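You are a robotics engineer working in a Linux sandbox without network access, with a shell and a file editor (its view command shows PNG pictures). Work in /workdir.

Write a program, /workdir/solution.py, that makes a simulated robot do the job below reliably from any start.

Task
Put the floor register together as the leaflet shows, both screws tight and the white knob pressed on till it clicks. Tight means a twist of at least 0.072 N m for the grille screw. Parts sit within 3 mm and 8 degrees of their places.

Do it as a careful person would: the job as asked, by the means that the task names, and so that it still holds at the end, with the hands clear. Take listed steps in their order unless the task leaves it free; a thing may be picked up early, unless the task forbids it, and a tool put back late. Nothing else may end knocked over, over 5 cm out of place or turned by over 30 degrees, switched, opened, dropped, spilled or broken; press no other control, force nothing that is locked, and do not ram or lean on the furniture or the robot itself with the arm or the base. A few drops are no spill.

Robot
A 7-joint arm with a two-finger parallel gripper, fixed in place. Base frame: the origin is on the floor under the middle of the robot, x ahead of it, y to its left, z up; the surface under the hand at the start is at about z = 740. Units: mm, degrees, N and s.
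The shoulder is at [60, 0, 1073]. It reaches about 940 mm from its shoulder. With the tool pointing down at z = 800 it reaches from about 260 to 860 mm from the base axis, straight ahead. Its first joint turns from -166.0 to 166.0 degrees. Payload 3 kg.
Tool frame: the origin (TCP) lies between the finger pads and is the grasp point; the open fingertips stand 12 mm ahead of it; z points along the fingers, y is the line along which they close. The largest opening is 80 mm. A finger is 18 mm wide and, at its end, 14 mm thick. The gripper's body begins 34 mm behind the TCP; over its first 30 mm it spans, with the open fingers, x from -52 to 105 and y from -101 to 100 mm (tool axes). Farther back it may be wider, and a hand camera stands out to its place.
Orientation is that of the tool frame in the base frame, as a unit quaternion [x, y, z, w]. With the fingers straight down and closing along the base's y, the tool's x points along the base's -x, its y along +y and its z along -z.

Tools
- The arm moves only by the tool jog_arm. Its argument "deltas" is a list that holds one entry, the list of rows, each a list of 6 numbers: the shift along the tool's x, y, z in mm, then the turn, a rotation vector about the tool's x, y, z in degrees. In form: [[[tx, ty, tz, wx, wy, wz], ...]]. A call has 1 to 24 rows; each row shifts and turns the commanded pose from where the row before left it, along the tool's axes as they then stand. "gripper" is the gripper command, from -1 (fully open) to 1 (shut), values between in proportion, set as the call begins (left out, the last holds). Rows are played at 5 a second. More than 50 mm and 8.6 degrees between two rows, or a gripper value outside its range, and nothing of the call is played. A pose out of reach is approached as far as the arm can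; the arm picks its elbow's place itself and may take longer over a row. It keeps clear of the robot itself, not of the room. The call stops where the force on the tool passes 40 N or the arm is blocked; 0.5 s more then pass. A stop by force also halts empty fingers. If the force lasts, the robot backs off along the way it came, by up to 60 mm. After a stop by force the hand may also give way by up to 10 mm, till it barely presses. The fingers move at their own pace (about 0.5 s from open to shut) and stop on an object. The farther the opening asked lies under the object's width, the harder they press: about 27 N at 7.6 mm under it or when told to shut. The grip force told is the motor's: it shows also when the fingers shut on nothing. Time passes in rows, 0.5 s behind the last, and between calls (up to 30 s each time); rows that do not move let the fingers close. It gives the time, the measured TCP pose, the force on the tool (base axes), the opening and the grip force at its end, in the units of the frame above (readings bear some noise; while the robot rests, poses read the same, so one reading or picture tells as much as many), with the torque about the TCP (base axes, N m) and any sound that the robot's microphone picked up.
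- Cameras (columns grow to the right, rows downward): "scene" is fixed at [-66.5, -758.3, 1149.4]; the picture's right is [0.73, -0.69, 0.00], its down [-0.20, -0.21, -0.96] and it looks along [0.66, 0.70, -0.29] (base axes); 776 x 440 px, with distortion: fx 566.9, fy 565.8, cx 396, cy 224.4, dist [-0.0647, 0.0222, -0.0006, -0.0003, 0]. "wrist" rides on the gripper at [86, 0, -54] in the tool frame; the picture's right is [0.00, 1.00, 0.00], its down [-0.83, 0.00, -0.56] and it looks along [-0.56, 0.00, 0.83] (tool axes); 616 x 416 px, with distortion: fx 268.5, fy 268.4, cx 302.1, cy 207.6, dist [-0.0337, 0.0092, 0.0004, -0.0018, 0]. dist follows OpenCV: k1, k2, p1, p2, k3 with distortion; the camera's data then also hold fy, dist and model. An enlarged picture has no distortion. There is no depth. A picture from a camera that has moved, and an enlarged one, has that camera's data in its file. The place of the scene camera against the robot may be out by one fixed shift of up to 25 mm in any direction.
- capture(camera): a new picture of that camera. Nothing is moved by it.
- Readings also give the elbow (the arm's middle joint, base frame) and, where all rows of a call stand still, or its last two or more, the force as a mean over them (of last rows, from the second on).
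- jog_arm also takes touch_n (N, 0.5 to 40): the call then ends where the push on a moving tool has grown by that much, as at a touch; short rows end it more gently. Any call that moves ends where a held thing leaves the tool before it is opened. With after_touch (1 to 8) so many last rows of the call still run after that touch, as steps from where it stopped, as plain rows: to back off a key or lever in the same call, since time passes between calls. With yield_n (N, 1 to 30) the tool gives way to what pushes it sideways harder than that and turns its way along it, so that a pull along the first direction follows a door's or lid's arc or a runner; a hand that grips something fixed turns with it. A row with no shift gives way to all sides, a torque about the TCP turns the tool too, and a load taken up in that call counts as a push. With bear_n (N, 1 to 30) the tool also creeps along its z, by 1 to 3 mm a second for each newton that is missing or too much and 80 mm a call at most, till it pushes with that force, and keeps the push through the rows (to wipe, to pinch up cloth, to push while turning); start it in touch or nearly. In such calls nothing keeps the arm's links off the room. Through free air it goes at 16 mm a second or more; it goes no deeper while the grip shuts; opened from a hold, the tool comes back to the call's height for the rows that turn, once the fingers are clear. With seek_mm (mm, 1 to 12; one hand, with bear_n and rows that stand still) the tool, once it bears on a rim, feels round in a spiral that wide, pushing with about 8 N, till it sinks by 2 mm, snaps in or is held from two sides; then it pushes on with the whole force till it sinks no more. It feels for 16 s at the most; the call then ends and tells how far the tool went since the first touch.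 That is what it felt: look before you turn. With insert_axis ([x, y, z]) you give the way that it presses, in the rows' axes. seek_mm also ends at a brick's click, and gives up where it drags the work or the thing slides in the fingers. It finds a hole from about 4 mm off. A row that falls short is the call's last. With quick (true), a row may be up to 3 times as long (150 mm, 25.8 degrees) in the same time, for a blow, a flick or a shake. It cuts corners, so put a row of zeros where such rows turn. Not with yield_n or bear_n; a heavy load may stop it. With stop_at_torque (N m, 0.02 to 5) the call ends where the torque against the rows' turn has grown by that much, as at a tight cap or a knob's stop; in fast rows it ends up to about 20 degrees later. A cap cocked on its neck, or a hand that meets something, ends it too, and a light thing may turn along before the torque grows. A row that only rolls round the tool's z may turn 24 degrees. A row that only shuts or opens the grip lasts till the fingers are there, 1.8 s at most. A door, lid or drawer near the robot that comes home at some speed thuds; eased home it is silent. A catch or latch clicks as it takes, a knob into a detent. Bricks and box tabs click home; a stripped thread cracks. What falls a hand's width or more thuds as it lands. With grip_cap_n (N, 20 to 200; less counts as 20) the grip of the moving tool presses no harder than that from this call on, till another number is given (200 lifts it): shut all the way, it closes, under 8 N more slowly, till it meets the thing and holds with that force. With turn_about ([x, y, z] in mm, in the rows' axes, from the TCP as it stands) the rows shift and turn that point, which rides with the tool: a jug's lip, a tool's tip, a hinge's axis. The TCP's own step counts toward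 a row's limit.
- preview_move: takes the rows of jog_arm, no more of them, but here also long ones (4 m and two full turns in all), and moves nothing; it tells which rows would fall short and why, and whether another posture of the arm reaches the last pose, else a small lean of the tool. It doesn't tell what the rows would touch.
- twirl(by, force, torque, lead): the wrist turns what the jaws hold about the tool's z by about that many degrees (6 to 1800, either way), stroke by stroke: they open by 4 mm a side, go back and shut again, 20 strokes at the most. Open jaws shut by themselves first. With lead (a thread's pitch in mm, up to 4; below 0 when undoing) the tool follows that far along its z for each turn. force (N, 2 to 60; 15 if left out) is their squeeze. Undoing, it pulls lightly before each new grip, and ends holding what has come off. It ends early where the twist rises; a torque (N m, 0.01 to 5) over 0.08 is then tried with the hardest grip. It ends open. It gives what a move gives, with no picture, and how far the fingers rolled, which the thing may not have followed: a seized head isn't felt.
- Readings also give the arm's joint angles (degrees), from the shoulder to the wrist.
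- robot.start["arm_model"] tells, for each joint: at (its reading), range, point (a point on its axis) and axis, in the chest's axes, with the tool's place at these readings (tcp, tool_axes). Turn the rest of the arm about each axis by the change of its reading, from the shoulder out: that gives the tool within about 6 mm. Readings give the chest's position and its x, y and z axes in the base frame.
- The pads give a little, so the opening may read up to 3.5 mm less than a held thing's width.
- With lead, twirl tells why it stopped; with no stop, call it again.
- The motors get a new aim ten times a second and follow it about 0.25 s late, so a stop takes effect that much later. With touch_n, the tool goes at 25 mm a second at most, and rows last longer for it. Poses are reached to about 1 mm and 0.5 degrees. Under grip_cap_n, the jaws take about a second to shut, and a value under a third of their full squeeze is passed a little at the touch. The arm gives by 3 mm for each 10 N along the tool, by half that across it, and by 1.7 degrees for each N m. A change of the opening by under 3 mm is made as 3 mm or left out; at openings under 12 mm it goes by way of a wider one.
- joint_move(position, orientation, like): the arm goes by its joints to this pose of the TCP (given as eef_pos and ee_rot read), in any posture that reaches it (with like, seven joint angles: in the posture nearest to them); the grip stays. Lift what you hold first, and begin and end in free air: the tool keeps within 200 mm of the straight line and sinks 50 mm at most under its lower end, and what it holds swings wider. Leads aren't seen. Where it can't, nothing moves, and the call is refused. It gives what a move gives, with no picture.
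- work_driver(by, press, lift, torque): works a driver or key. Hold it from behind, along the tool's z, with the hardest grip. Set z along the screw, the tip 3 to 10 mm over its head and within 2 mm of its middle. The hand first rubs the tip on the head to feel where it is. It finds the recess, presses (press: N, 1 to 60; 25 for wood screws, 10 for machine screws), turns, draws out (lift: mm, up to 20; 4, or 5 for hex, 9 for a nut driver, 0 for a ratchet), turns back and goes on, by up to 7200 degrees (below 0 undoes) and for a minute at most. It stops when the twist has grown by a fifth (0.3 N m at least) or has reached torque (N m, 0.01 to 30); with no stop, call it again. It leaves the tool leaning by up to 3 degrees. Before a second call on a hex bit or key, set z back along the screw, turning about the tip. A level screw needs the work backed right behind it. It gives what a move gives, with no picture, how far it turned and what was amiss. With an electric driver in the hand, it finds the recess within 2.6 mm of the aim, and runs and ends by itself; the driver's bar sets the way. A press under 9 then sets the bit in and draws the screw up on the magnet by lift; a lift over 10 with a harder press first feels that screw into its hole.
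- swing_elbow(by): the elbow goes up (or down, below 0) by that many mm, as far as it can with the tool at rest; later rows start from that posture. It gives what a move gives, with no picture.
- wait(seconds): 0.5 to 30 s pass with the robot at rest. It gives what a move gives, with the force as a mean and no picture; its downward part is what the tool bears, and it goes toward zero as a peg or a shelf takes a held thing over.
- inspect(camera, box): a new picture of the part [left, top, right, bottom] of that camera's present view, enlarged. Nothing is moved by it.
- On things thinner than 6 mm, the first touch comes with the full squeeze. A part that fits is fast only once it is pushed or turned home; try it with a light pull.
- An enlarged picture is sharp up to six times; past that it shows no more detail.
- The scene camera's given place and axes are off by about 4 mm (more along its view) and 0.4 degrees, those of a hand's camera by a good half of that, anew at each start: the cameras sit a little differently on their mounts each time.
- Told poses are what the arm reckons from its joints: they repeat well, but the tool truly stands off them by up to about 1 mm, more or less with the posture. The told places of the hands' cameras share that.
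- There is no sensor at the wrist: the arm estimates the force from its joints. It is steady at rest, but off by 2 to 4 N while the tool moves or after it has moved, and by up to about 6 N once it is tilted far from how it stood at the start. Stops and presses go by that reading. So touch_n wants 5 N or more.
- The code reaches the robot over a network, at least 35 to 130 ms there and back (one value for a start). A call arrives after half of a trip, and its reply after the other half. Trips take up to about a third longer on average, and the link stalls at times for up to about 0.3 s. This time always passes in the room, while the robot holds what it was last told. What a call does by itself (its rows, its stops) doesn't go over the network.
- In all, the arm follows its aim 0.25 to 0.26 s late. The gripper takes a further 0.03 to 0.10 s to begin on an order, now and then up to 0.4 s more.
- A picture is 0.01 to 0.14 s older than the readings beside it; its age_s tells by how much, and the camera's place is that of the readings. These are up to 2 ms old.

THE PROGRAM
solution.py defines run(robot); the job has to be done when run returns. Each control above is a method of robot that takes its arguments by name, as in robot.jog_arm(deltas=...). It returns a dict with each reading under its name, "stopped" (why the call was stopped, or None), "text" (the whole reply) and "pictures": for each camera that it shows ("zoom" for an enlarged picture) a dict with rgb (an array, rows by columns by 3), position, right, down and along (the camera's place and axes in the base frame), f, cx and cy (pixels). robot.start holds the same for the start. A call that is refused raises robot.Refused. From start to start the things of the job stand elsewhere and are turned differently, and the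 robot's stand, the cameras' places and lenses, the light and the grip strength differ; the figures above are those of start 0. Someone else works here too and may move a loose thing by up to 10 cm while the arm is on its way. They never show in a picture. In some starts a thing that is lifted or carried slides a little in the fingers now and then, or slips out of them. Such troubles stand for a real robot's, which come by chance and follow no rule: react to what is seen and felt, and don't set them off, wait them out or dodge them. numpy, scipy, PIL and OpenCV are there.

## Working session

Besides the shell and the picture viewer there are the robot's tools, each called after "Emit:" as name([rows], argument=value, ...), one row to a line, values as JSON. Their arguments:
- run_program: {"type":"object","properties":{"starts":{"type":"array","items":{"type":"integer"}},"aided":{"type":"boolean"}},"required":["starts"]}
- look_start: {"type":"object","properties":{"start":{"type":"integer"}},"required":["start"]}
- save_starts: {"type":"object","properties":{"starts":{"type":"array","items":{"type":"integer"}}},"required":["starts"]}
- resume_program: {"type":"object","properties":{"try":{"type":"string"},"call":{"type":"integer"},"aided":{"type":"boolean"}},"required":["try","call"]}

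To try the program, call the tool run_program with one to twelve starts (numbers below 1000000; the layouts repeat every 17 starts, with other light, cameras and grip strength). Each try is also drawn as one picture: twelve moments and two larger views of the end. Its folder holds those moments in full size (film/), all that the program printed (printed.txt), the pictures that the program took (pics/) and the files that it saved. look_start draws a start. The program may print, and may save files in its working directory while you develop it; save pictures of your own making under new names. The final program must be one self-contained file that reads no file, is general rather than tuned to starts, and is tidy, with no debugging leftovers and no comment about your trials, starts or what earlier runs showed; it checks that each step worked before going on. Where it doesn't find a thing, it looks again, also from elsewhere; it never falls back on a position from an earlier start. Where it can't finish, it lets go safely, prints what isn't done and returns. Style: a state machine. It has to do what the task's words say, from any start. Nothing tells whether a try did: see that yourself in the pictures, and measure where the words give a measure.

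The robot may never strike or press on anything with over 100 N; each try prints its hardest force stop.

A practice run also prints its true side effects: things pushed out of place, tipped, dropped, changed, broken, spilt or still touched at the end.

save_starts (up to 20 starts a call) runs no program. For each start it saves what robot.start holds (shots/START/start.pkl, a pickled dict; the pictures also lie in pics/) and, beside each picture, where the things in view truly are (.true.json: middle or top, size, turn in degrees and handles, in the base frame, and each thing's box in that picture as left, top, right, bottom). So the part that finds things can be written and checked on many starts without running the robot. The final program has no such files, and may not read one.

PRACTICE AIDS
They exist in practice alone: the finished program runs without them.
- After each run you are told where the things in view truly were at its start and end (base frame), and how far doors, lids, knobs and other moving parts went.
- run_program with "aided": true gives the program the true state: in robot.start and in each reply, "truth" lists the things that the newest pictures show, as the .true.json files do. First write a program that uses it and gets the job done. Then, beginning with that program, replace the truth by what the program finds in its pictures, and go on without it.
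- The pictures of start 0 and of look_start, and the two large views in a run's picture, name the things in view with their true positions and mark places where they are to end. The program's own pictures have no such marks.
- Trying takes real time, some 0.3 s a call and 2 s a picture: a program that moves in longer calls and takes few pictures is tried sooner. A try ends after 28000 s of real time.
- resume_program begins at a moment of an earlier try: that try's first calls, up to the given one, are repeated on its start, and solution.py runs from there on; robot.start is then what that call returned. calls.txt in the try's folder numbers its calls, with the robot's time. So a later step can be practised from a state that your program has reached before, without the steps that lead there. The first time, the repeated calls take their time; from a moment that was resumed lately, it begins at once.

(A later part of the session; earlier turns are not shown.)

View /workdir/tmp/a.png

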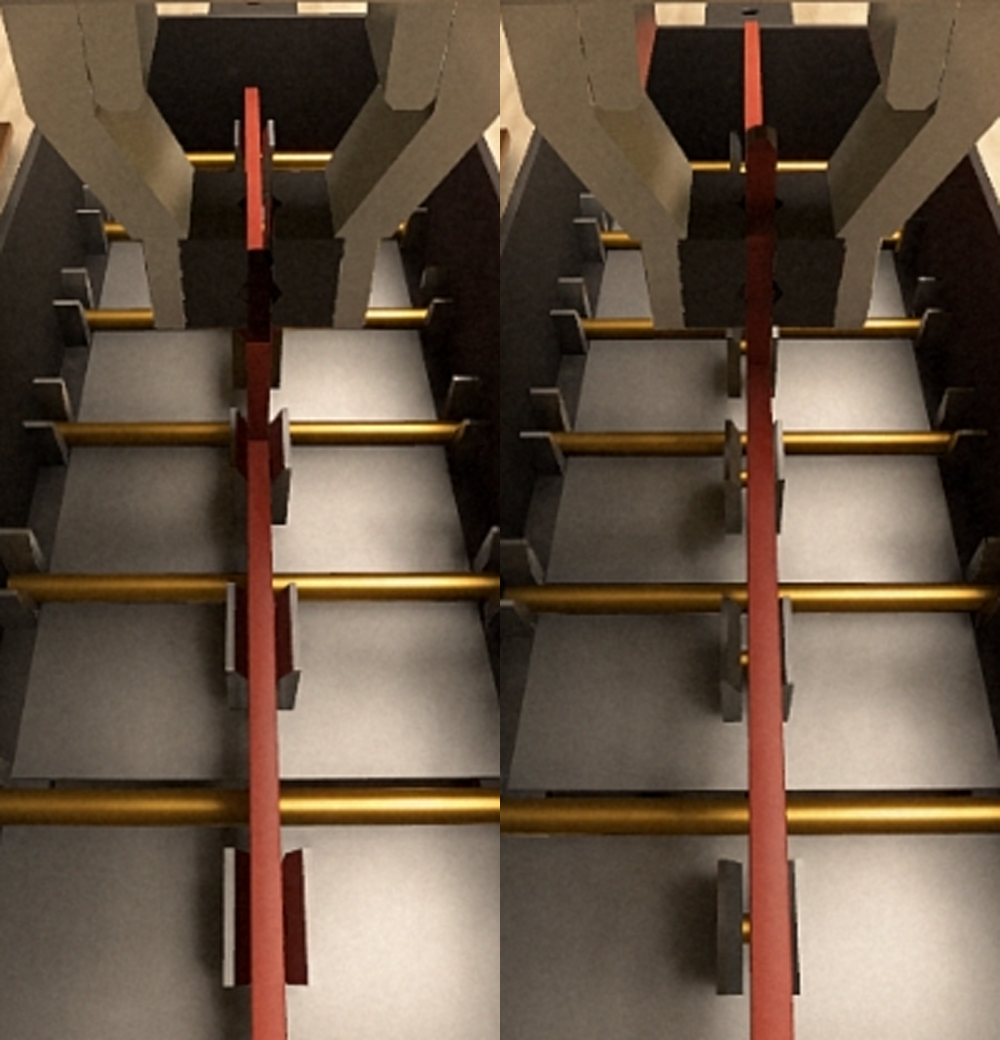

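```bash
cd /workdir && ls dev && wc -l dev/p*.py && cat dev/p0_base.py dev/p1_vision.py
```

```text
base.py
build.py
debug.py
ed.py
ev.sh
fits.py
lg.sh
lint.py
mont.py
p0_base.py
p1_vision.py
p2_parts.py
p3_arm.py
p4_job.py
p5_steps.py
p6_screws.py
p7_driver.py
p9_run.py
survey_test.py
t.py
tools.py
x1.py
x_knob.py
   128 dev/p0_base.py
   347 dev/p1_vision.py
   117 dev/p2_parts.py
   290 dev/p3_arm.py
   550 dev/p4_job.py
   238 dev/p5_steps.py
   277 dev/p6_screws.py
   204 dev/p7_driver.py
   168 dev/p9_run.py
  2319 total
"""Assembles a floor register: louvers, tie bar, grille, two screws and the slide knob.

All lengths are mm and all angles degrees. Poses are 4x4 matrices; a part's pose has its origin
under the part's middle and x along the register's length.
"""
import collections
import contextlib
import functools
import itertools
import math
from typing import NamedTuple

import cv2
import numpy as np
from scipy.spatial.transform import Rotation

TABLE = 740.0
UP = np.array([0.0, 0.0, 1.0])


class Trouble(Exception):
    """A step went wrong in a way that a fresh look may mend."""


class OutOfReach(Trouble):
    """The arm fell short of a pose."""


# ---------------------------------------------------------------- geometry

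def unit(v):
    v = np.asarray(v, float)
    return v / np.maximum(np.linalg.norm(v, axis=-1, keepdims=True), 1e-9)


def wrap(angle, period=360.0):
    return (angle + period / 2) % period - period / 2


def turn(vector):
    """Rotation matrix of a rotation vector."""
    return cv2.Rodrigues(np.radians(np.asarray(vector, float)))[0]


def turn_vector(rot):
    return Rotation.from_matrix(rot).as_rotvec(degrees=True)


def turn_z(angle):
    return turn([0, 0, angle])


def turn_onto(a, b):
    """The shortest rotation that takes direction a to direction b."""
    a, b = unit(a), unit(b)
    axis = np.cross(a, b)
    if np.linalg.norm(axis) < 1e-8:
        axis = np.cross(a, [0.6, 0.8, 0.0])
    return turn(unit(axis) * angle_between(a, b))


def angle_between(a, b):
    return math.degrees(math.acos(np.clip(unit(a) @ unit(b), -1, 1)))


def heading(v):
    return math.degrees(math.atan2(v[1], v[0]))


def make_pose(position, rot=None):
    pose = np.eye(4)
    pose[:3, 3] = position
    if rot is not None:
        pose[:3, :3] = rot
    return pose


def flat_pose(x, y, yaw, z=TABLE):
    return make_pose([x, y, z], turn_z(yaw))


def inverse(pose):
    return make_pose(-pose[:3, :3].T @ pose[:3, 3], pose[:3, :3].T)


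def apply(pose, points):
    return np.asarray(points, float) @ pose[:3, :3].T + pose[:3, 3]


def shifted(pose, shift):
    return make_pose(pose[:3, 3] + shift, pose[:3, :3])


def raised(pose, height):
    return shifted(pose, height * UP)


def nudged(pose, step):
    """The pose after a shift and a turn, both in its own axes."""
    return pose @ make_pose(step[:3], turn(step[3:6]))


def offset(pose, other):
    """The step that nudges pose to other."""
    relative = inverse(pose) @ other
    return np.r_[relative[:3, 3], turn_vector(relative[:3, :3])]


def yaw_of(pose):
    return heading(pose[:3, 0])


def meeting(rays, near):
    """The point nearest to all (origin, direction) rays; near settles what they leave open."""
    across = [np.eye(3) - np.outer(ray, ray) for _, ray in rays]
    return np.linalg.solve(sum(across) + 1e-3 * np.eye(3),
                           sum(a @ eye for a, (eye, _) in zip(across, rays)) + 1e-3 * near)


def hand_down(yaw, tilt=0.0, roll=0.0):
    """Fingers down, the camera looking toward yaw; tilt lifts the fingers that way."""
    return turn_z(yaw) @ turn([0, -tilt, 0]) @ turn([roll, 0, 0]) @ np.diag([-1.0, 1.0, -1.0])


def hand_yaw(pose):
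    """The hand's yaw, unwrapped as the last joint reaches it."""
    middle = heading(pose[:3, 3]) + 45
    return middle + wrap(heading(pose[:3, 1]) - 90 - middle)


# ---------------------------------------------------------------- seeing

def box(x, y, z):
    """Corners of a box; each argument is a range, or a half width about zero."""
    spans = [s if isinstance(s, tuple) else (-s, s) for s in (x, y, z)]
    return np.array([[a, b, c] for a in spans[0] for b in spans[1] for c in spans[2]], float)


def drum(axis, profile, middle=(0, 0, 0), sides=24):
    """Corners of a round convex solid along an axis (0 to 2), from (place, radius) pairs."""
    angles = np.linspace(0, 2 * np.pi, sides, endpoint=False)
    rings = [np.stack([np.full(sides, float(at)), r * np.cos(angles), r * np.sin(angles)], 1)
             for at, r in profile]
    return np.roll(np.concatenate(rings), axis, 1) + middle


def box_gaps(corners, points):
    """How far points lie from a box; below zero inside it."""
    beyond = np.abs(points - corners.mean(0)) - np.ptp(corners, axis=0) / 2
    return np.linalg.norm(np.maximum(beyond, 0), axis=-1) + np.minimum(beyond.max(-1), 0)


def sample(image, pixels):
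    pixels = np.asarray(pixels, np.float32)
    grid = pixels.reshape(len(pixels), -1, 2)
    return cv2.remap(image, grid, None, cv2.INTER_LINEAR,
                     borderMode=cv2.BORDER_REPLICATE).reshape(pixels.shape[:-1])


def depth_in(polygon, pixels):
    """How far pixels lie inside a convex polygon; below zero outside."""
    sides = unit(np.roll(polygon, -1, 0) - polygon)
    away = pixels[:, None] - polygon
    return (sides[:, 0] * away[..., 1] - sides[:, 1] * away[..., 0]).min(1)


class Lens:
    """A camera at a pose whose axes are right, down and along."""

    def __init__(self, shot, pose):
        self.pose = pose
        self.focal = np.array([shot["f"], shot.get("fy", shot["f"])], float)
        self.centre = np.array([shot["cx"], shot["cy"]], float) - 0.5
        self.bend = np.array(shot.get("dist", np.zeros(5)), float)
        self.size = np.array(shot["rgb"].shape[1::-1])

    @property
    def eye(self):
        return self.pose[:3, 3]

    def bent(self, flat):
        k1, k2, p1, p2, k3 = self.bend
        x, y = flat[..., 0], flat[..., 1]
        r2 = np.minimum(x * x + y * y, 4.0)
        swell = 1 + r2 * (k1 + r2 * (k2 + r2 * k3))
        return np.stack([x * swell + 2 * p1 * x * y + p2 * (r2 + 2 * x * x),
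                         y * swell + 2 * p2 * x * y + p1 * (r2 + 2 * y * y)], -1)

    def flatten(self, points):
        local = apply(inverse(self.pose), points)
        return local[..., :2] / np.maximum(local[..., 2:], 1.0)

    def project(self, points):
        return self.bent(self.flatten(points)) * self.focal + self.centre

    def ray(self, pixel):
        seen = flat = (np.asarray(pixel, float) - self.centre) / self.focal
        for _ in range(5):
            flat = flat + seen - self.bent(flat)
        return unit(self.pose[:3, :3] @ np.r_[flat, 1.0])

    def on_level(self, pixel, z):
        ray = self.ray(pixel)
        return self.eye + ray * (z - self.eye[2]) / ray[2]

    def shows(self, pixels, margin=3):
        return np.all((pixels > margin) & (pixels < self.size - 1 - margin), -1)

    def pixels_per_mm(self, point):
        return self.focal[0] / max(apply(inverse(self.pose), point)[2], 20.0)


class Picture(Lens):
    """A picture, with maps ("tones") in each of which one material is near 1 and wood near 0."""

    # Weights of the red-to-green and green-to-blue hues, and the lowest level.
    TONES = {"copper": (4.0, 0.0, -0.2), "red": (1.8, -1.3, -0.2), "brass": (-2.2, 2.0, -0.2),
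             "pale": (-1.5, -4.5, -0.5), "sallow": (1.5, 4.5, -0.2)}

    def __init__(self, shot, pose, tint=(0.0, 0.0), hiders=()):
        super().__init__(shot, pose)
        self.logs = np.log(cv2.GaussianBlur(shot["rgb"].astype(np.float32), (0, 0), 0.7) + 6)
        self.tint = tint
        self.hiders = list(hiders)
        self.tones = {}

    def hues(self):
        return self.logs[..., 0] - self.logs[..., 1], self.logs[..., 1] - self.logs[..., 2]

    def tone(self, name):
        if name not in self.tones:
            if name in ("dark", "steel", "bright"):
                light = np.exp(self.logs).mean(2)
                level = (1 - light / np.percentile(light, 80)) * (-2.5 if name == "bright" else 1.2)
                level = np.clip(level, -0.4, 1.2)
            elif name == "shade":
                level = -1.2 * self.logs.mean(2)
            elif name == "white":
                level = 2.2 * self.logs[..., 2]
            else:
                *weights, lowest = self.TONES[name]
                level = np.clip(sum(weight * (hue - base) for weight, hue, base
                                    in zip(weights, self.hues(), self.tint)), lowest, 1.2)
                if name == "pale":
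                    level = np.minimum(level, np.maximum(2 * (0.75 - self.tone("dark")), -0.1))
            self.tones[name] = level.astype(np.float32)
        return self.tones[name]

    def speck(self, tone, point, reach, areas):
        """The middle pixel of the patch of a tone, of such an area, that is nearest the point."""
        scale = self.pixels_per_mm(point)
        patches = cv2.GaussianBlur(self.tone(tone), (0, 0), 0.4 * scale) * self.free_mask([]) > 0.7
        _, _, stats, middles = cv2.connectedComponentsWithStats(patches.astype(np.uint8))
        found = [(np.linalg.norm(middle - self.project(point)) / scale, tuple(middle))
                 for middle, area in zip(middles[1:], stats[1:, cv2.CC_STAT_AREA] / scale ** 2)
                 if areas[0] < area < areas[1]]
        return np.array(min(found)[1]) if found and min(found)[0] < reach else None

    def hull(self, points):
        flat = self.flatten(points)
        order = cv2.convexHull(flat.astype(np.float32), returnPoints=False)[:, 0]
        return flat[order], order

    def hidden(self, points, solids, margin):
        """Which points fall within so many pixels of the solids' images."""
        flat = self.flatten(points)
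        hidden = np.zeros(len(flat), bool)
        for solid in solids:
            hidden |= depth_in(self.hull(solid)[0], flat) > -margin / self.focal[0]
        return hidden

    def free_mask(self, hiders):
        mask = np.ones(self.size[::-1], np.float32)
        for solid in self.hiders + list(hiders):
            ring = solid[self.hull(solid)[1]]
            corners = self.project(np.linspace(ring, np.roll(ring, -1, 0), 6, axis=1))
            cv2.fillPoly(mask, [np.clip(corners, -9000, 9000).reshape(-1, 2).astype(np.int32)], 0.0)
        return mask


class Shape:
    """A part as convex solids, each with its tone (None where a solid only hides others)."""

    def __init__(self, *solids, sharp=None):
        self.solids = solids
        self.sharp = sharp
        self.corners = np.concatenate([corners for _, corners in solids])
        self.middle = (self.corners.min(0) + self.corners.max(0)) / 2

    def placed(self, pose):
        return [apply(pose, corners) for _, corners in self.solids]

    def outline(self, picture, pose, hiders):
        """Per tone: points of the visible outline (part's axes), their pixels and normals."""
        placed = self.placed(pose)
        for index, (tone, corners) in enumerate(self.solids):
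            if tone is None:
                continue
            ring = corners[picture.hull(placed[index])[1]]
            ring = np.r_[ring, ring[:1]]
            lengths = np.linalg.norm(np.diff(picture.flatten(apply(pose, ring)), axis=0), axis=1)
            run = np.r_[0, np.cumsum(np.minimum(lengths * picture.focal[0], 1500))]
            marks = np.arange(1.0, run[-1] - 0.3, max(3.0, run[-1] / 400))
            if len(marks) < 4:
                continue
            points, ahead = (np.stack([np.interp(at, run, ring[:, k]) for k in range(3)], 1)
                             for at in (marks, marks + 0.2))
            world = apply(pose, points)
            pixels = picture.project(world)
            along = unit(picture.project(apply(pose, ahead)) - pixels)
            keep = picture.shows(pixels) & ~picture.hidden(world, picture.hiders + hiders, 3)
            keep &= ~picture.hidden(world, placed[:index] + placed[index + 1:], 1)
            if self.sharp:
                keep &= self.sharp(points)
            if keep.any():
                yield tone, points[keep], pixels[keep], along[keep, ::-1] * [1, -1]


def find_edges(tone, pixels, normals, reach, blur):
    """Along each normal: where the tone falls most, and by how much."""
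    pitch = max(0.5, blur / 2)
    span = int(math.ceil(reach / pitch))
    steps = np.arange(-span - 4, span + 5) * pitch
    levels = sample(tone, pixels[:, None] + steps[:, None] * normals[:, None])
    falls = (levels[:, 1:-5] + levels[:, 2:-4] - levels[:, 4:-2] - levels[:, 5:-1]) / 2
    steps = steps[3:-3]
    best = 1 + np.argmax((falls * (1 - 0.4 * (steps / steps[-1]) ** 2))[:, 1:-1], 1)
    before, peak, after = (falls[np.arange(len(falls)), best + k] for k in (-1, 0, 1))
    nudge = np.clip((after - before) / np.maximum(2 * (2 * peak - before - after), 1e-6), -1, 1)
    return steps[best] + nudge * pitch, peak


class Fit(NamedTuple):
    pose: np.ndarray
    score: float
    count: int


def fit_shape(shape, pictures, guess, spread, reach, hiders=(), slack=0.4):
    """Moves a shape until its outline lies on the pictures' edges.

    spread tells how far each of the six coordinates may be off the guess (0: not at all), reach
    how far the edges are sought. The score is the share of the outline that meets an edge.
    """
    spread = np.array(spread, float)
    free = np.flatnonzero(spread)
    step = np.zeros(6)
    met = np.zeros(0)
    for share in (1, 1, 0.6, 0.4, 0.25, 0.15, 0, 0):
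        pose = nudged(guess, step)
        probes = [nudged(guess, step + 0.01 * np.eye(6)[k]) for k in free]
        rows = []
        for picture in pictures:
            scale = picture.pixels_per_mm(apply(pose, shape.middle))
            close = max(1.0, slack * scale)
            near = max(2 * close, share * reach * scale)
            for tone, points, pixels, normals in shape.outline(picture, pose, list(hiders)):
                gaps, falls = find_edges(picture.tone(tone), pixels, normals, near,
                                         max(near / 6, min(close, 2.0)))
                slopes = [((picture.project(apply(probe, points)) - pixels) * normals).sum(1) * 100
                          for probe in probes]
                rows.append(np.column_stack([gaps / close, falls, np.full(len(gaps), near / close)]
                                            + [slope / close for slope in slopes]))
        if not rows:
            return Fit(guess, 0.0, 0)
        rows = np.concatenate(rows)
        gaps, falls, near, slopes = rows[:, 0], rows[:, 1], rows[:, 2], rows[:, 3:]
        trust = np.clip(falls / 0.3 - 0.2, 0, 1) * 200 / max(len(gaps), 50)
        change = np.zeros(len(free))
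        for width in (0.6, 0.4, 0.25, 0.25):
            weights = trust / (1 + ((gaps - slopes @ change) / (near * width)) ** 2) ** 2
            stiff = spread[free] ** -2
            change = np.linalg.solve((slopes.T * weights) @ slopes + np.diag(stiff),
                                     slopes.T @ (weights * gaps) - stiff * step[free])
        step[free] += change
        met = (np.abs(gaps - slopes @ change) < 1) & (falls > 0.12)
    return Fit(nudged(guess, step), float(met.mean()), len(met))


def best_fit(fits):
    return max(fits, key=lambda fit: fit.score, default=Fit(None, 0.0, 0))


def carve(pictures, tone, points):
    """Those of the points that have the tone in every picture."""
    for picture in pictures:
        pixels = picture.project(points)
        shown = picture.shows(pixels)
        columns, rows = np.rint(pixels[shown]).astype(int).T
        toned = cv2.dilate(picture.tone(tone), np.ones((3, 3))) * picture.free_mask([]) > 0.6
        points = points[shown][toned[rows, columns]]
    return points


def line_through(points, radius, length, chance):
    """The ends of the stretch of line that most points lie near, and which points these are."""
    first, second = points[chance.integers(len(points), size=(2, 400))][:, :, None]
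    away, along = points - (first + second) / 2, unit(second - first + 0.1)
    near = (np.linalg.norm(np.cross(away, along), axis=-1) < radius) & (
        np.abs((away * along).sum(-1)) < 0.6 * length)
    near = near[near.sum(1).argmax()]
    middle = points[near].mean(0)
    along = np.linalg.svd(points[near] - middle, full_matrices=False)[2][0]
    return middle + np.outer(np.percentile((points[near] - middle) @ along, (1, 99)), along), near


def outline_contrast(shape, pictures, spots, rot):
    """For each spot: how much darker a shape of flat polygons is just inside than just outside."""
    pairs = []
    for _, corners in shape.solids:
        edge = np.concatenate(np.linspace(corners, np.roll(corners, -1, 0), 4)[:-1])
        inward = 8 * unit(corners.mean(0) - edge)
        pairs.append(np.stack([edge + inward, edge - inward], 1))
    points = spots[:, None, None] + np.concatenate(pairs) @ rot.T
    total, count = 0.0, 20.0
    for picture in pictures:
        pixels = picture.project(points)
        seen = np.all((sample(picture.free_mask([]), pixels) > 0.99) & picture.shows(pixels), -1)
        shades = sample(cv2.GaussianBlur(picture.tone("shade"), (0, 0), 1.5), pixels)
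        total = total + (np.clip(shades[..., 0] - shades[..., 1], -0.4, 0.4) * seen).sum(1)
        count = count + seen.sum(1)
    return total / count


class Plan:
    """Pictures laid flat on a level rectangle: area is a pose, half its half sizes."""

    def __init__(self, pictures, area, half, pitch, hiders=()):
        self.pictures, self.area, self.pitch = pictures, area, pitch
        axes = [np.arange(-h, h + pitch / 2, pitch) for h in half]
        self.grid = apply(area, np.stack(np.meshgrid(*axes, [0.0]), -1)[:, :, 0])
        self.pixels = [picture.project(self.grid) for picture in pictures]
        self.weights = np.array([
            (sample(picture.free_mask(hiders), pixels) > 0.99) * picture.shows(pixels, 1)
            * unit(picture.eye - self.grid)[..., 2] ** 4 * picture.pixels_per_mm(area[:3, 3])
            for picture, pixels in zip(pictures, self.pixels)])
        self.seen = self.weights.max(0) > 0

    def lay(self, images):
        layers = np.array([sample(image, pixels) for image, pixels in zip(images, self.pixels)])
        return np.take_along_axis(layers, self.weights.argmax(0)[None], 0)[0] * self.seen

    def stencil(self, solids, yaw, band):
        """A kernel: the mean inside the solids less that in a band round them."""
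        flats = [(corners @ turn_z(yaw).T)[:, :2] / self.pitch for corners in solids]
        half = (np.abs(np.concatenate(flats)).max(0) + band / self.pitch).astype(int) + 2
        inside = np.zeros(2 * half[::-1] + 1, np.uint8)
        for flat in flats:
            cv2.fillConvexPoly(inside, cv2.convexHull(((flat + half) * 8).astype(np.int32)), 1, shift=3)
        gap = cv2.distanceTransform(1 - inside, cv2.DIST_L2, 3) * self.pitch
        around = (gap > self.pitch) & (gap <= self.pitch + band)
        return (inside / inside.sum() - around / around.sum()).astype(np.float32)

    def search(self, shape, yaws, band, apart, most, least):
        """The best matches of a shape lying flat, as (pose of the level, score)."""
        names = sorted({tone for tone, _ in shape.solids if tone})
        tones = {name: np.clip(self.lay([p.tone(name) for p in self.pictures]), -0.3, 1)
                 for name in names}
        best = np.full(self.seen.shape, -1.0, np.float32)
        best_yaw = np.zeros(self.seen.shape)
        for yaw in yaws:
            score = np.min([
                cv2.filter2D(tones[name], -1, borderType=cv2.BORDER_CONSTANT, kernel=self.stencil(
                    [corners for tone, corners in shape.solids if tone == name], yaw, band))
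                for name in names], 0)
            best_yaw[score > best] = yaw
            best = np.maximum(best, score)
        matches = []
        while len(matches) < most and best.max() > least:
            row, column = np.unravel_index(best.argmax(), best.shape)
            pose = flat_pose(*self.grid[row, column, :2], yaw_of(self.area) + best_yaw[row, column])
            matches.append((pose, float(best[row, column])))
            cv2.ellipse(best, (int(column), int(row)), (np.ones(2) * apart / self.pitch).astype(int),
                        best_yaw[row, column], 0, 360, -1.0, -1)
        return matches
```

```bash
cd /workdir && cat dev/p2_parts.py
```

```text
# ---------------------------------------------------------------- the parts

def both_sides(tone, corners, axis):
    return (tone, corners), (tone, corners * np.where(np.arange(3) == axis, -1, 1))


RIM_HEIGHT = 56.0
FRAME = Shape(("dark", box(153, 55, (0, 55.2))), ("dark", box(173, 14, (53, 55.2))),
              sharp=lambda points: points[:, 2] > 52.5)
FRAME_WALLS = Shape(*both_sides("dark", box(153, (46, 55), (0, RIM_HEIGHT)), 1),
                    *both_sides("dark", box((145, 153), 55, (0, RIM_HEIGHT)), 0))
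LOUVER = Shape(("brass", drum(1, [(-51, 2.6), (51, 2.6)], (-17.1, 0, 2.5))),
               ("pale", box((-15, 20), 44.2, (0, 1.2))), (None, box(8.5, 6.5, (0, 21))))
BLADE = Shape(("pale", box(17.5, 44.2, (0, 1.2))))
ROD = Shape(LOUVER.solids[0], LOUVER.solids[2])
BAR = Shape(("red", box(138, 2, (1, 19))), ("red", box(7.5, 2, (18, 42.7))),
            ("red", box(2.5, 2, (42, 54))))
BAR_BACK = Shape(*BAR.solids, sharp=lambda points: points[:, 2] > 17)
STEM = Shape(("red", box(3, 2, (42, 53))), sharp=lambda points: points[:, 2] > 44)
GRILLE = Shape(*both_sides("copper", box(174.5, (47, 68.8), (7, 11)), 1),
               *both_sides("copper", box(146, (47, 50), (2, 11)), 1),
               *both_sides("copper", box((143.8, 174.5), 68.8, (7, 11)), 0),
               *both_sides("copper", box(31, (4.1, 11), (8, 11)), 1),
               *both_sides("copper", box((30, 146), 5.3, (6.5, 11)), 0),
               *both_sides("copper", box((30.2, 34), 47, (7, 11)), 0))
GRILLE_RIM = Shape(("copper", box(174.3, 68.7, (7, 11))))
KNOB = Shape(("pale", drum(2, [(17.8, 8.05), (18, 8)])))
KNOB_FOOT = Shape(("pale", drum(2, [(0, 9.6), (14, 9.6)], sides=48)),
                  sharp=lambda points: points[:, 2] < 0.2)
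KNOB_BODY = Shape(("white", drum(2, [(0, 9.95), (14.2, 10), (18, 7.6)], sides=48)))
# A screw's origin is the middle of its head; x runs toward its tip.
SCREW = Shape(("brass", drum(0, [(-2, 3.5), (-0.8, 4.4), (2, 4.4)])),
              ("brass", drum(0, [(2, 2.3), (16.9, 2.3), (18, 1.7)])))
HEAD = Shape(SCREW.solids[0])
CROWN = Shape(SCREW.solids[0], sharp=lambda points: points[:, 0] < 0)
HOLE = Shape(("shade", drum(2, [(-0.55, 3.0), (-0.5, 3.0)])))
SCREW_LIE = (0, 0, 4.4, 0, 9, 0)
# The driver's origin is the point of its axis where it is gripped; x runs toward its tip.
DRIVER = Shape(("brass", drum(0, [(-25, 5.1), (-22, 12.2), (-17, 16), (-10, 16.2)])),
               ("dark", drum(0, [(-10, 16.2), (27, 16.5), (53.5, 11.6)])),
               ("brass", drum(0, [(53.5, 11.6), (71, 12.8), (76, 10)])),
               ("steel", drum(0, [(76, 2.7), (173.5, 2.7), (178.5, 0.8)])))
DRIVER_LIE = (0, 0, 16.2, 0, 1.8, 0)
DRIVER_CAPS = Shape(DRIVER.solids[0], DRIVER.solids[2],
                    sharp=lambda points: np.abs(points[:, 0] - 22) > 32.5)
BIT = Shape((None, drum(0, [(-100, 2.7), (-16, 2.7)])),
            ("shade", drum(0, [(-15, 2.95), (-8, 2.95), (0, 0.4)])))
TIPS = {"screw": 18.0, "driver": 178.5, "knob": 0.0}
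BLOCK = Shape(("sallow", box(45, 18, (0, 19))))
# The leaflet is known by the four drawings in its lower row; its origin is under its front edge.
LEAFLET_LEAN = make_pose([0, 0, 0], turn([-26.7, 0, 0]))
LEAFLET = Shape(*[("shade", apply(LEAFLET_LEAN, [[x, 0, up] for x, up in drawing])) for drawing in (
    ((-195, 62), (-112, 38), (-103, 68), (-186, 89)), ((-99, 12), (2, 12), (2, 74), (-99, 97)),
    ((9, 76), (88, 50), (99, 80), (18, 101)), ((107, 52), (197, 52), (197, 88), (107, 88)))])


def fingertips(width):
    """The rounded ends of both fingers, in the tool's axes."""
    side = [(8.5, -9), (8.5, 8), (7.6, 11.1), (5.6, 12.3), (3, 12.5)]
    tip = np.array([[s * x, y, z] for x, z in side for s in (1, -1)
                    for y in (width / 2, width / 2 + 11)])
    return [tip, tip * [1, -1, 1]]


def finger_solids(width):
    """All of the fingers that can hide something from the wrist camera."""
    pad = box(9, (width / 2, width / 2 + 15), (-10, 12.5))
    shank = box(11, (width / 2, width / 2 + 27), (-36, -9))
    return [solid * [1, side, 1] for solid in (pad, shank) for side in (1, -1)]


def skin(corners, pitch):
    """Points all over the faces of a box."""
    low, high = corners.min(0), corners.max(0)
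    counts = np.ceil((high - low) / pitch).astype(int) + 1
    shares = np.stack(np.meshgrid(*[np.linspace(0, 1, n) for n in counts]), -1).reshape(-1, 3)
    return low + shares[np.any((shares == 0) | (shares == 1), 1)] * (high - low)


@functools.lru_cache(maxsize=None)
def hand_skin(width):
    """Points over the fingers, the gripper's body, its plug, the camera and the wrist."""
    inner = width / 2
    finger = np.concatenate([skin(box(6, (inner, inner + 14), (9, 12.5)), 4),
                             skin(box(8.5, (inner, inner + 14), (-9, 10)), 4),
                             skin(box(10, (inner + 2, inner + 19), (-20, -9)), 6),
                             skin(box(11, (inner + 2, inner + 27), (-34, -20)), 7)])
    return np.concatenate([finger, finger * [1, -1, 1],
                           skin(box(22, 101, (-48, -34)), 8), skin(box(27, 101, (-68, -48)), 12),
                           skin(box(32, 101, (-130, -68)), 16),
                           skin(box((-52, -32), 20, (-95, -46)), 10),
                           skin(box((68, 108), 20, (-80, -37)), 10),
                           skin(box((32, 70), 20, (-90, -55)), 14),
                           skin(box(55, 55, (-290, -130)), 28)])


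# The room that each kind of thing takes, as boxes in its own axes.
BULK = {
    "frame": [box(153, 55, (0, RIM_HEIGHT)), box(173, 14, (0, RIM_HEIGHT)),
              box(115, 75, (0, 12)), box(175, 30, (0, 12))],
    "leaflet": [box(212, (-2, 120), (0, 300))],
    "wall": [box((-900, -585), (30, 200), (0, 1200))],
    "grille": [box(175, 69, (0, 11))],
    "tie bar": [box(138, 2, (0, 20)), box(8, 2, (0, 54))],
    "stand": [box(122, 20, (0, 18))],
    "driver": [box((-24, 81), 17, 17), box((81, 180), 4, 4)],
    "louver": [box((-20, -14), 51, (0, 5.2)), box((-15, 20), 44.5, (0, 1.5)), box(8, 6, (0, 21))],
    "knob": [box(10, 10, (0, 18))],
    "block": [box(46, 19, (0, 19))],
    "screw": [box((-2, 18), 4.5, 4.5)],
    "head": [box(5, 5, (0, 9))],
}
BULK["fitted louver"] = BULK["louver"]
TABLE_TOP = box((-575, 555), (-272, 395), 999)
HOLLOWS = {"frame": box(150, 49, 500), "grille": box(30, 47, 500)}
```

```bash
cd /workdir && cat dev/p3_arm.py
```

```text
# ---------------------------------------------------------------- arm and camera

def way(start, goal, step, turn_step=8.0, fewest=0.5):
    """Poses from start to goal; the hand turns the way that its last joint allows."""
    swing = hand_yaw(goal) - hand_yaw(start)
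    if np.linalg.norm(offset(start, goal)[3:]) < 30:
        swing = wrap(swing)
    lean = turn_vector(start[:3, :3].T @ turn_z(-swing) @ goal[:3, :3])
    shift = goal[:3, 3] - start[:3, 3]
    count = math.ceil(max(np.linalg.norm(shift) / step, math.hypot(swing, np.linalg.norm(lean))
                          * (1.4 if abs(swing) > 5 < np.linalg.norm(lean) else 1) / turn_step, fewest))
    return [make_pose(start[:3, 3] + shift * share,
                      turn_z(swing * share) @ start[:3, :3] @ turn(lean * share))
            for share in np.arange(1, count + 1) / count]


class Arm:
    """Moves the tool. pose is where it stands, aim where it was last sent."""

    def __init__(self, robot):
        self.robot = robot
        self.sounds = []
        self.take(robot.start)
        self.aim = self.pose
        self.wrist_range = robot.start["arm_model"]["range"][6]
        chest = np.array(robot.start["chest position"], float)
        self.shoulder = chest + robot.start["arm_model"]["point"][1] @ np.array(
            robot.start["chest axes"], float)

    def take(self, reply):
        self.reply = reply
        self.pose = make_pose(reply["eef_pos"], Rotation.from_quat(reply["ee_rot"]).as_matrix())
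        self.width = float(reply["grip_width"])
        if reply.get("heard"):
            self.sounds.append(str(reply["heard"]))

    @property
    def height(self):
        return self.pose[2, 3] - TABLE

    def strain(self, pose):
        """0 for a pose that is easy to reach; above 1 for one that is likely out of reach."""
        fingers = pose[:3, 2]
        back = self.shoulder - (pose[:3, 3] - 207 * fingers)
        back -= 88 * unit(back - (back @ fingers) * fingers)
        stretch = np.linalg.norm(back)
        twist = abs(hand_yaw(pose) - heading(pose[:3, 3]) - 45)
        slope = math.acos(min(1, (stretch ** 2 + 48200) / (786 * stretch))) + math.asin(back[2] / stretch)
        bend = math.degrees(slope + math.atan2(-fingers[:2] @ unit(back[:2]), -fingers[2]))
        return max(0, (stretch - 670) / 40, (300 - stretch) / 70, (twist - 130) / 34, (bend - 98) / 25)

    def reaches(self, goal, start=None):
        poses = [self.aim] + [pose for pose in (start, goal) if pose is not None]
        path = poses[:1] + [pose for a, b in zip(poses, poses[1:]) for pose in way(a, b, 300, 50)]
        rows = [offset(a, b).tolist() for a, b in zip(path, path[1:])]
        return "every row is in reach" in self.robot.preview_move(deltas=[rows])["text"]

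    def play(self, poses, **options):
        """Runs through the poses and tells why it stopped early, or None."""
        for first in range(0, len(poses), 24):
            chunk = [self.aim] + poses[first:first + 24]
            rows = [offset(a, b).tolist() for a, b in zip(chunk, chunk[1:])]
            self.take(self.robot.jog_arm(deltas=[rows], **options))
            self.aim = chunk[-1]
            if self.reply["stopped"]:
                self.aim = self.pose
                return self.reply["stopped"]
        return None

    def rest(self, seconds=0.5):
        self.take(self.robot.wait(seconds=seconds))

    def go(self, *goals, step=40.0, turn_step=8.0, **options):
        """Through free air to the goals, one after the other."""
        poses = [self.aim]
        for goal in goals:
            poses += way(poses[-1], goal, step, turn_step)
        stopped = self.play(poses[1:] + poses[-1:] * 2, **options)
        if stopped:
            raise Trouble(f"the arm stopped: {stopped}")
        miss = offset(self.pose, self.aim)
        if np.linalg.norm(miss[:3]) > 5 or np.linalg.norm(miss[3:]) > 2.5:
            self.aim = self.pose
            if np.linalg.norm(miss[:3]) > 15 or np.linalg.norm(miss[3:]) > 5:
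                raise OutOfReach("the arm did not reach its pose")

    def settle(self, goal, within=(0.7, 0.5, 0.8), tries=4, **options):
        """Goes to a near goal and corrects until the readings agree with it."""
        self.go(goal, step=10, **options)
        for _ in range(tries):
            miss = offset(self.pose, goal)
            if np.all(np.abs(miss[:3]) < within) and np.linalg.norm(miss[3:]) < 0.4:
                break
            self.go(nudged(self.aim, miss), step=10, **options)

    def feel(self, shift, force=8.0, step=1.5):
        """Moves by shift unless the tool meets something; tells whether it did."""
        stopped = self.play(way(self.aim, shifted(self.aim, shift), step), touch_n=force)
        if stopped and self.slipped():
            raise Trouble(f"the arm stopped: {stopped}")
        return bool(stopped)

    def slipped(self):
        return "left the tool" in str(self.reply["stopped"])

    def do(self, control, **options):
        """Runs a control that moves the arm by itself, and gives what it told."""
        self.take(getattr(self.robot, control)(**options))
        self.aim = self.pose
        return self.reply["text"]

    def unwind(self):
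        """Rolls the hand until its last joint is well clear of its stops."""
        excess = self.reply["joint angles"][6] - np.mean(self.wrist_range)
        roll = np.clip(excess, -100, 100) - excess
        self.play([nudged(self.aim, [0, 0, 0, 0, 0, roll * share])
                   for share in (0.2, 0.4, 0.6, 0.8, 1, 1, 1)])

    def rise(self, height, step=12.0):
        self.go(raised(self.aim, height), step=step)

    def grip(self, width):
        self.play([self.aim] * 3, gripper=float(np.clip(1 - width / 40, -1, 1)))
        return self.width


class Camera:
    """The wrist camera. mount is its pose in the tool's axes."""

    def __init__(self, robot, arm):
        self.robot, self.arm = robot, arm
        self.shot = robot.start["pictures"]["wrist"]
        self.mount = inverse(arm.pose) @ self.told_pose(self.shot)
        self.roll = np.eye(3)
        self.tint = (0.0, 0.0)

    @staticmethod
    def told_pose(shot):
        axes = np.stack([shot["right"], shot["down"], shot["along"]], 1)
        return make_pose(shot["position"], Rotation.from_matrix(axes).as_matrix())

    def shoot(self, points):
        """The whole view, or an enlarged part of it that holds the points."""
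        if points is not None:
            lens = Lens(self.shot, self.arm.pose @ self.mount)
            pixels = np.clip(lens.project(points), 0, lens.size)
            low, high = pixels.min(0), pixels.max(0)
            size = lens.size * max(1 / 6, np.max((high - low) / lens.size))
            corner = np.clip((low + high - size) / 2, 0, lens.size - size)
            if size[0] < 0.9 * lens.size[0]:
                window = [int(v) for v in np.r_[corner, corner + size]]
                return self.robot.inspect(camera="wrist", box=window), "zoom"
        return self.robot.capture(camera="wrist"), "wrist"

    def take(self, points=None):
        self.arm.rest()
        reply, name = self.shoot(points)
        shot, hand = reply["pictures"][name], self.arm.pose
        pose = make_pose(apply(hand, self.mount[:3, 3]), self.told_pose(shot)[:3, :3] @ self.roll)
        return Picture(shot, pose, self.tint,
                       [apply(hand, solid) for solid in finger_solids(self.arm.width)])

    def calibrate(self):
        """Finds the camera's place on the hand from the open fingertips."""
        width, mount = self.arm.width, self.mount
        picture = self.take(apply(self.arm.pose, box(14, width / 2 + 12, (-9, 17))))
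        picture.pose, picture.hiders = np.eye(4), []

        def near_pads(points):
            points = apply(mount, points)
            return (np.abs(points[:, 1]) < width / 2 + 8) & (points[:, 2] > -6)

        tips = Shape(*[("dark", apply(inverse(mount), tip)) for tip in fingertips(width)],
                     sharp=near_pads)
        fit = fit_shape(tips, [picture], np.eye(4), (3, 3, 4, 0, 0, 0.3), 4, slack=0.25)
        if fit.score > 0.7:
            self.mount = mount @ inverse(fit.pose)
            self.roll = self.roll @ fit.pose[:3, :3].T
        return fit.score > 0.7

    def vantage(self, target, distance, yaw, elevation):
        """The hand's pose from which the camera looks at the target."""
        ahead = angle_between(self.mount[:3, 2], UP)
        rot = hand_down(yaw, 90 - ahead - elevation)
        return make_pose(target - rot @ (self.mount[:3, 3] + distance * self.mount[:3, 2]), rot)


# ---------------------------------------------------------------- the bench

class Thing:
    def __init__(self, kind, pose):
        self.kind, self.pose = kind, pose

    @property
    def place(self):
        return self.pose[:3, 3]

    def boxes(self):
        pose = self.pose @ LEAFLET_LEAN if self.kind == "leaflet" else self.pose
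        return [(pose, corners) for corners in BULK[self.kind]]

    def solids(self, margin=0.0):
        return [apply(pose, corners + margin * np.sign(corners - corners.mean(0)))
                for pose, corners in self.boxes()]

    def gaps(self, points):
        return np.min([box_gaps(corners, apply(inverse(pose), points))
                       for pose, corners in self.boxes()], 0)

    def distance(self, points, hollow=False):
        """The least distance of the points from this thing; below zero inside it."""
        gaps = self.gaps(points)
        if hollow and self.kind in HOLLOWS:
            gaps = np.maximum(gaps, -box_gaps(HOLLOWS[self.kind], apply(inverse(self.pose), points)))
        return float(gaps.min())


class Bench:
    """What is known to stand on the table. pose lies under the frame, y away from the robot."""

    def __init__(self, pose):
        self.pose = pose
        self.things = [Thing("wall", pose)]

    def at(self, x, y, z=0.0):
        return apply(self.pose, [x, y, z])

    def bears(self, points):
        """Which points lie over the table."""
        return box_gaps(TABLE_TOP, apply(inverse(self.pose), points)) < 0

    def all(self, kind):
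        return [thing for thing in self.things if thing.kind == kind]

    def add(self, kind, pose):
        self.things.append(Thing(kind, pose))
        return self.things[-1]

    def forget(self, *things):
        self.things = [thing for thing in self.things if thing not in things]

    def hiders(self, but=(), margin=0.0):
        return [solid for thing in self.things if thing not in but and thing.kind != "wall"
                for solid in thing.solids(margin)]

    def level_under(self, point):
        """The height of the surface that a small thing at this point rests on."""
        level = TABLE
        for solid in self.hiders(self.all("screw")):
            outline = cv2.convexHull(solid[:, :2].astype(np.float32))[:, 0]
            if solid[:, 2].max() < point[2] - 1 and depth_in(outline, point[None, :2])[0] > -3:
                level = max(level, solid[:, 2].max())
        return level

    def room(self, hand, width, but=(), load=(), spare=0.0):
        """The free room round the hand and its load, 40 at most; spare lifts fingers and load."""
        local = hand_skin(2 * math.ceil(width / 2))
        points = apply(hand, local)
        fingers = local[:, 2] > -15
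        points[fingers, 2] += spare
        room = min(40.0, points[~fingers, 2].min() - TABLE)
        if len(load):
            points = np.r_[points, apply(hand, load) + spare * UP]
            room = min(room, points[:, 2].min() - TABLE)
        for thing in self.things:
            if thing not in but:
                corners = np.concatenate(thing.solids())
                reach = max(room, 0)
                near = points[np.all((points > corners.min(0) - reach) & (points < corners.max(0) + reach), 1)]
                if len(near):
                    room = min(room, thing.distance(near, hollow=True))
        return room

    def way_round(self, start, goal, margin):
        """The corners of a short way that keeps from over the register as far as it can."""
        ends = apply(inverse(self.pose), [start, goal])[:, :2]
        half = np.array([175, 69]) + margin
        posts = [[x, -half[1]] for x in (-half[0], half[0], *ends[:, 0])] + [half, half * [-1, 1]]

        def cost(corners):
            points = np.linspace(corners[:-1], corners[1:], 40)
            over = np.all(np.abs(points) < half - 1, -1).mean(0)
            return np.linalg.norm(np.diff(corners, axis=0), axis=1) @ (1 + 5 * over) + 20 * len(corners)

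        corners = min((np.array([ends[0], *via, ends[1]]) for count in (0, 1, 2)
                       for via in itertools.permutations(posts, count)
                       if count < 2 or min(via[0][1], via[1][1]) < 0), key=cost)
        return np.array([self.at(x, y)[:2] for x, y in corners])
```

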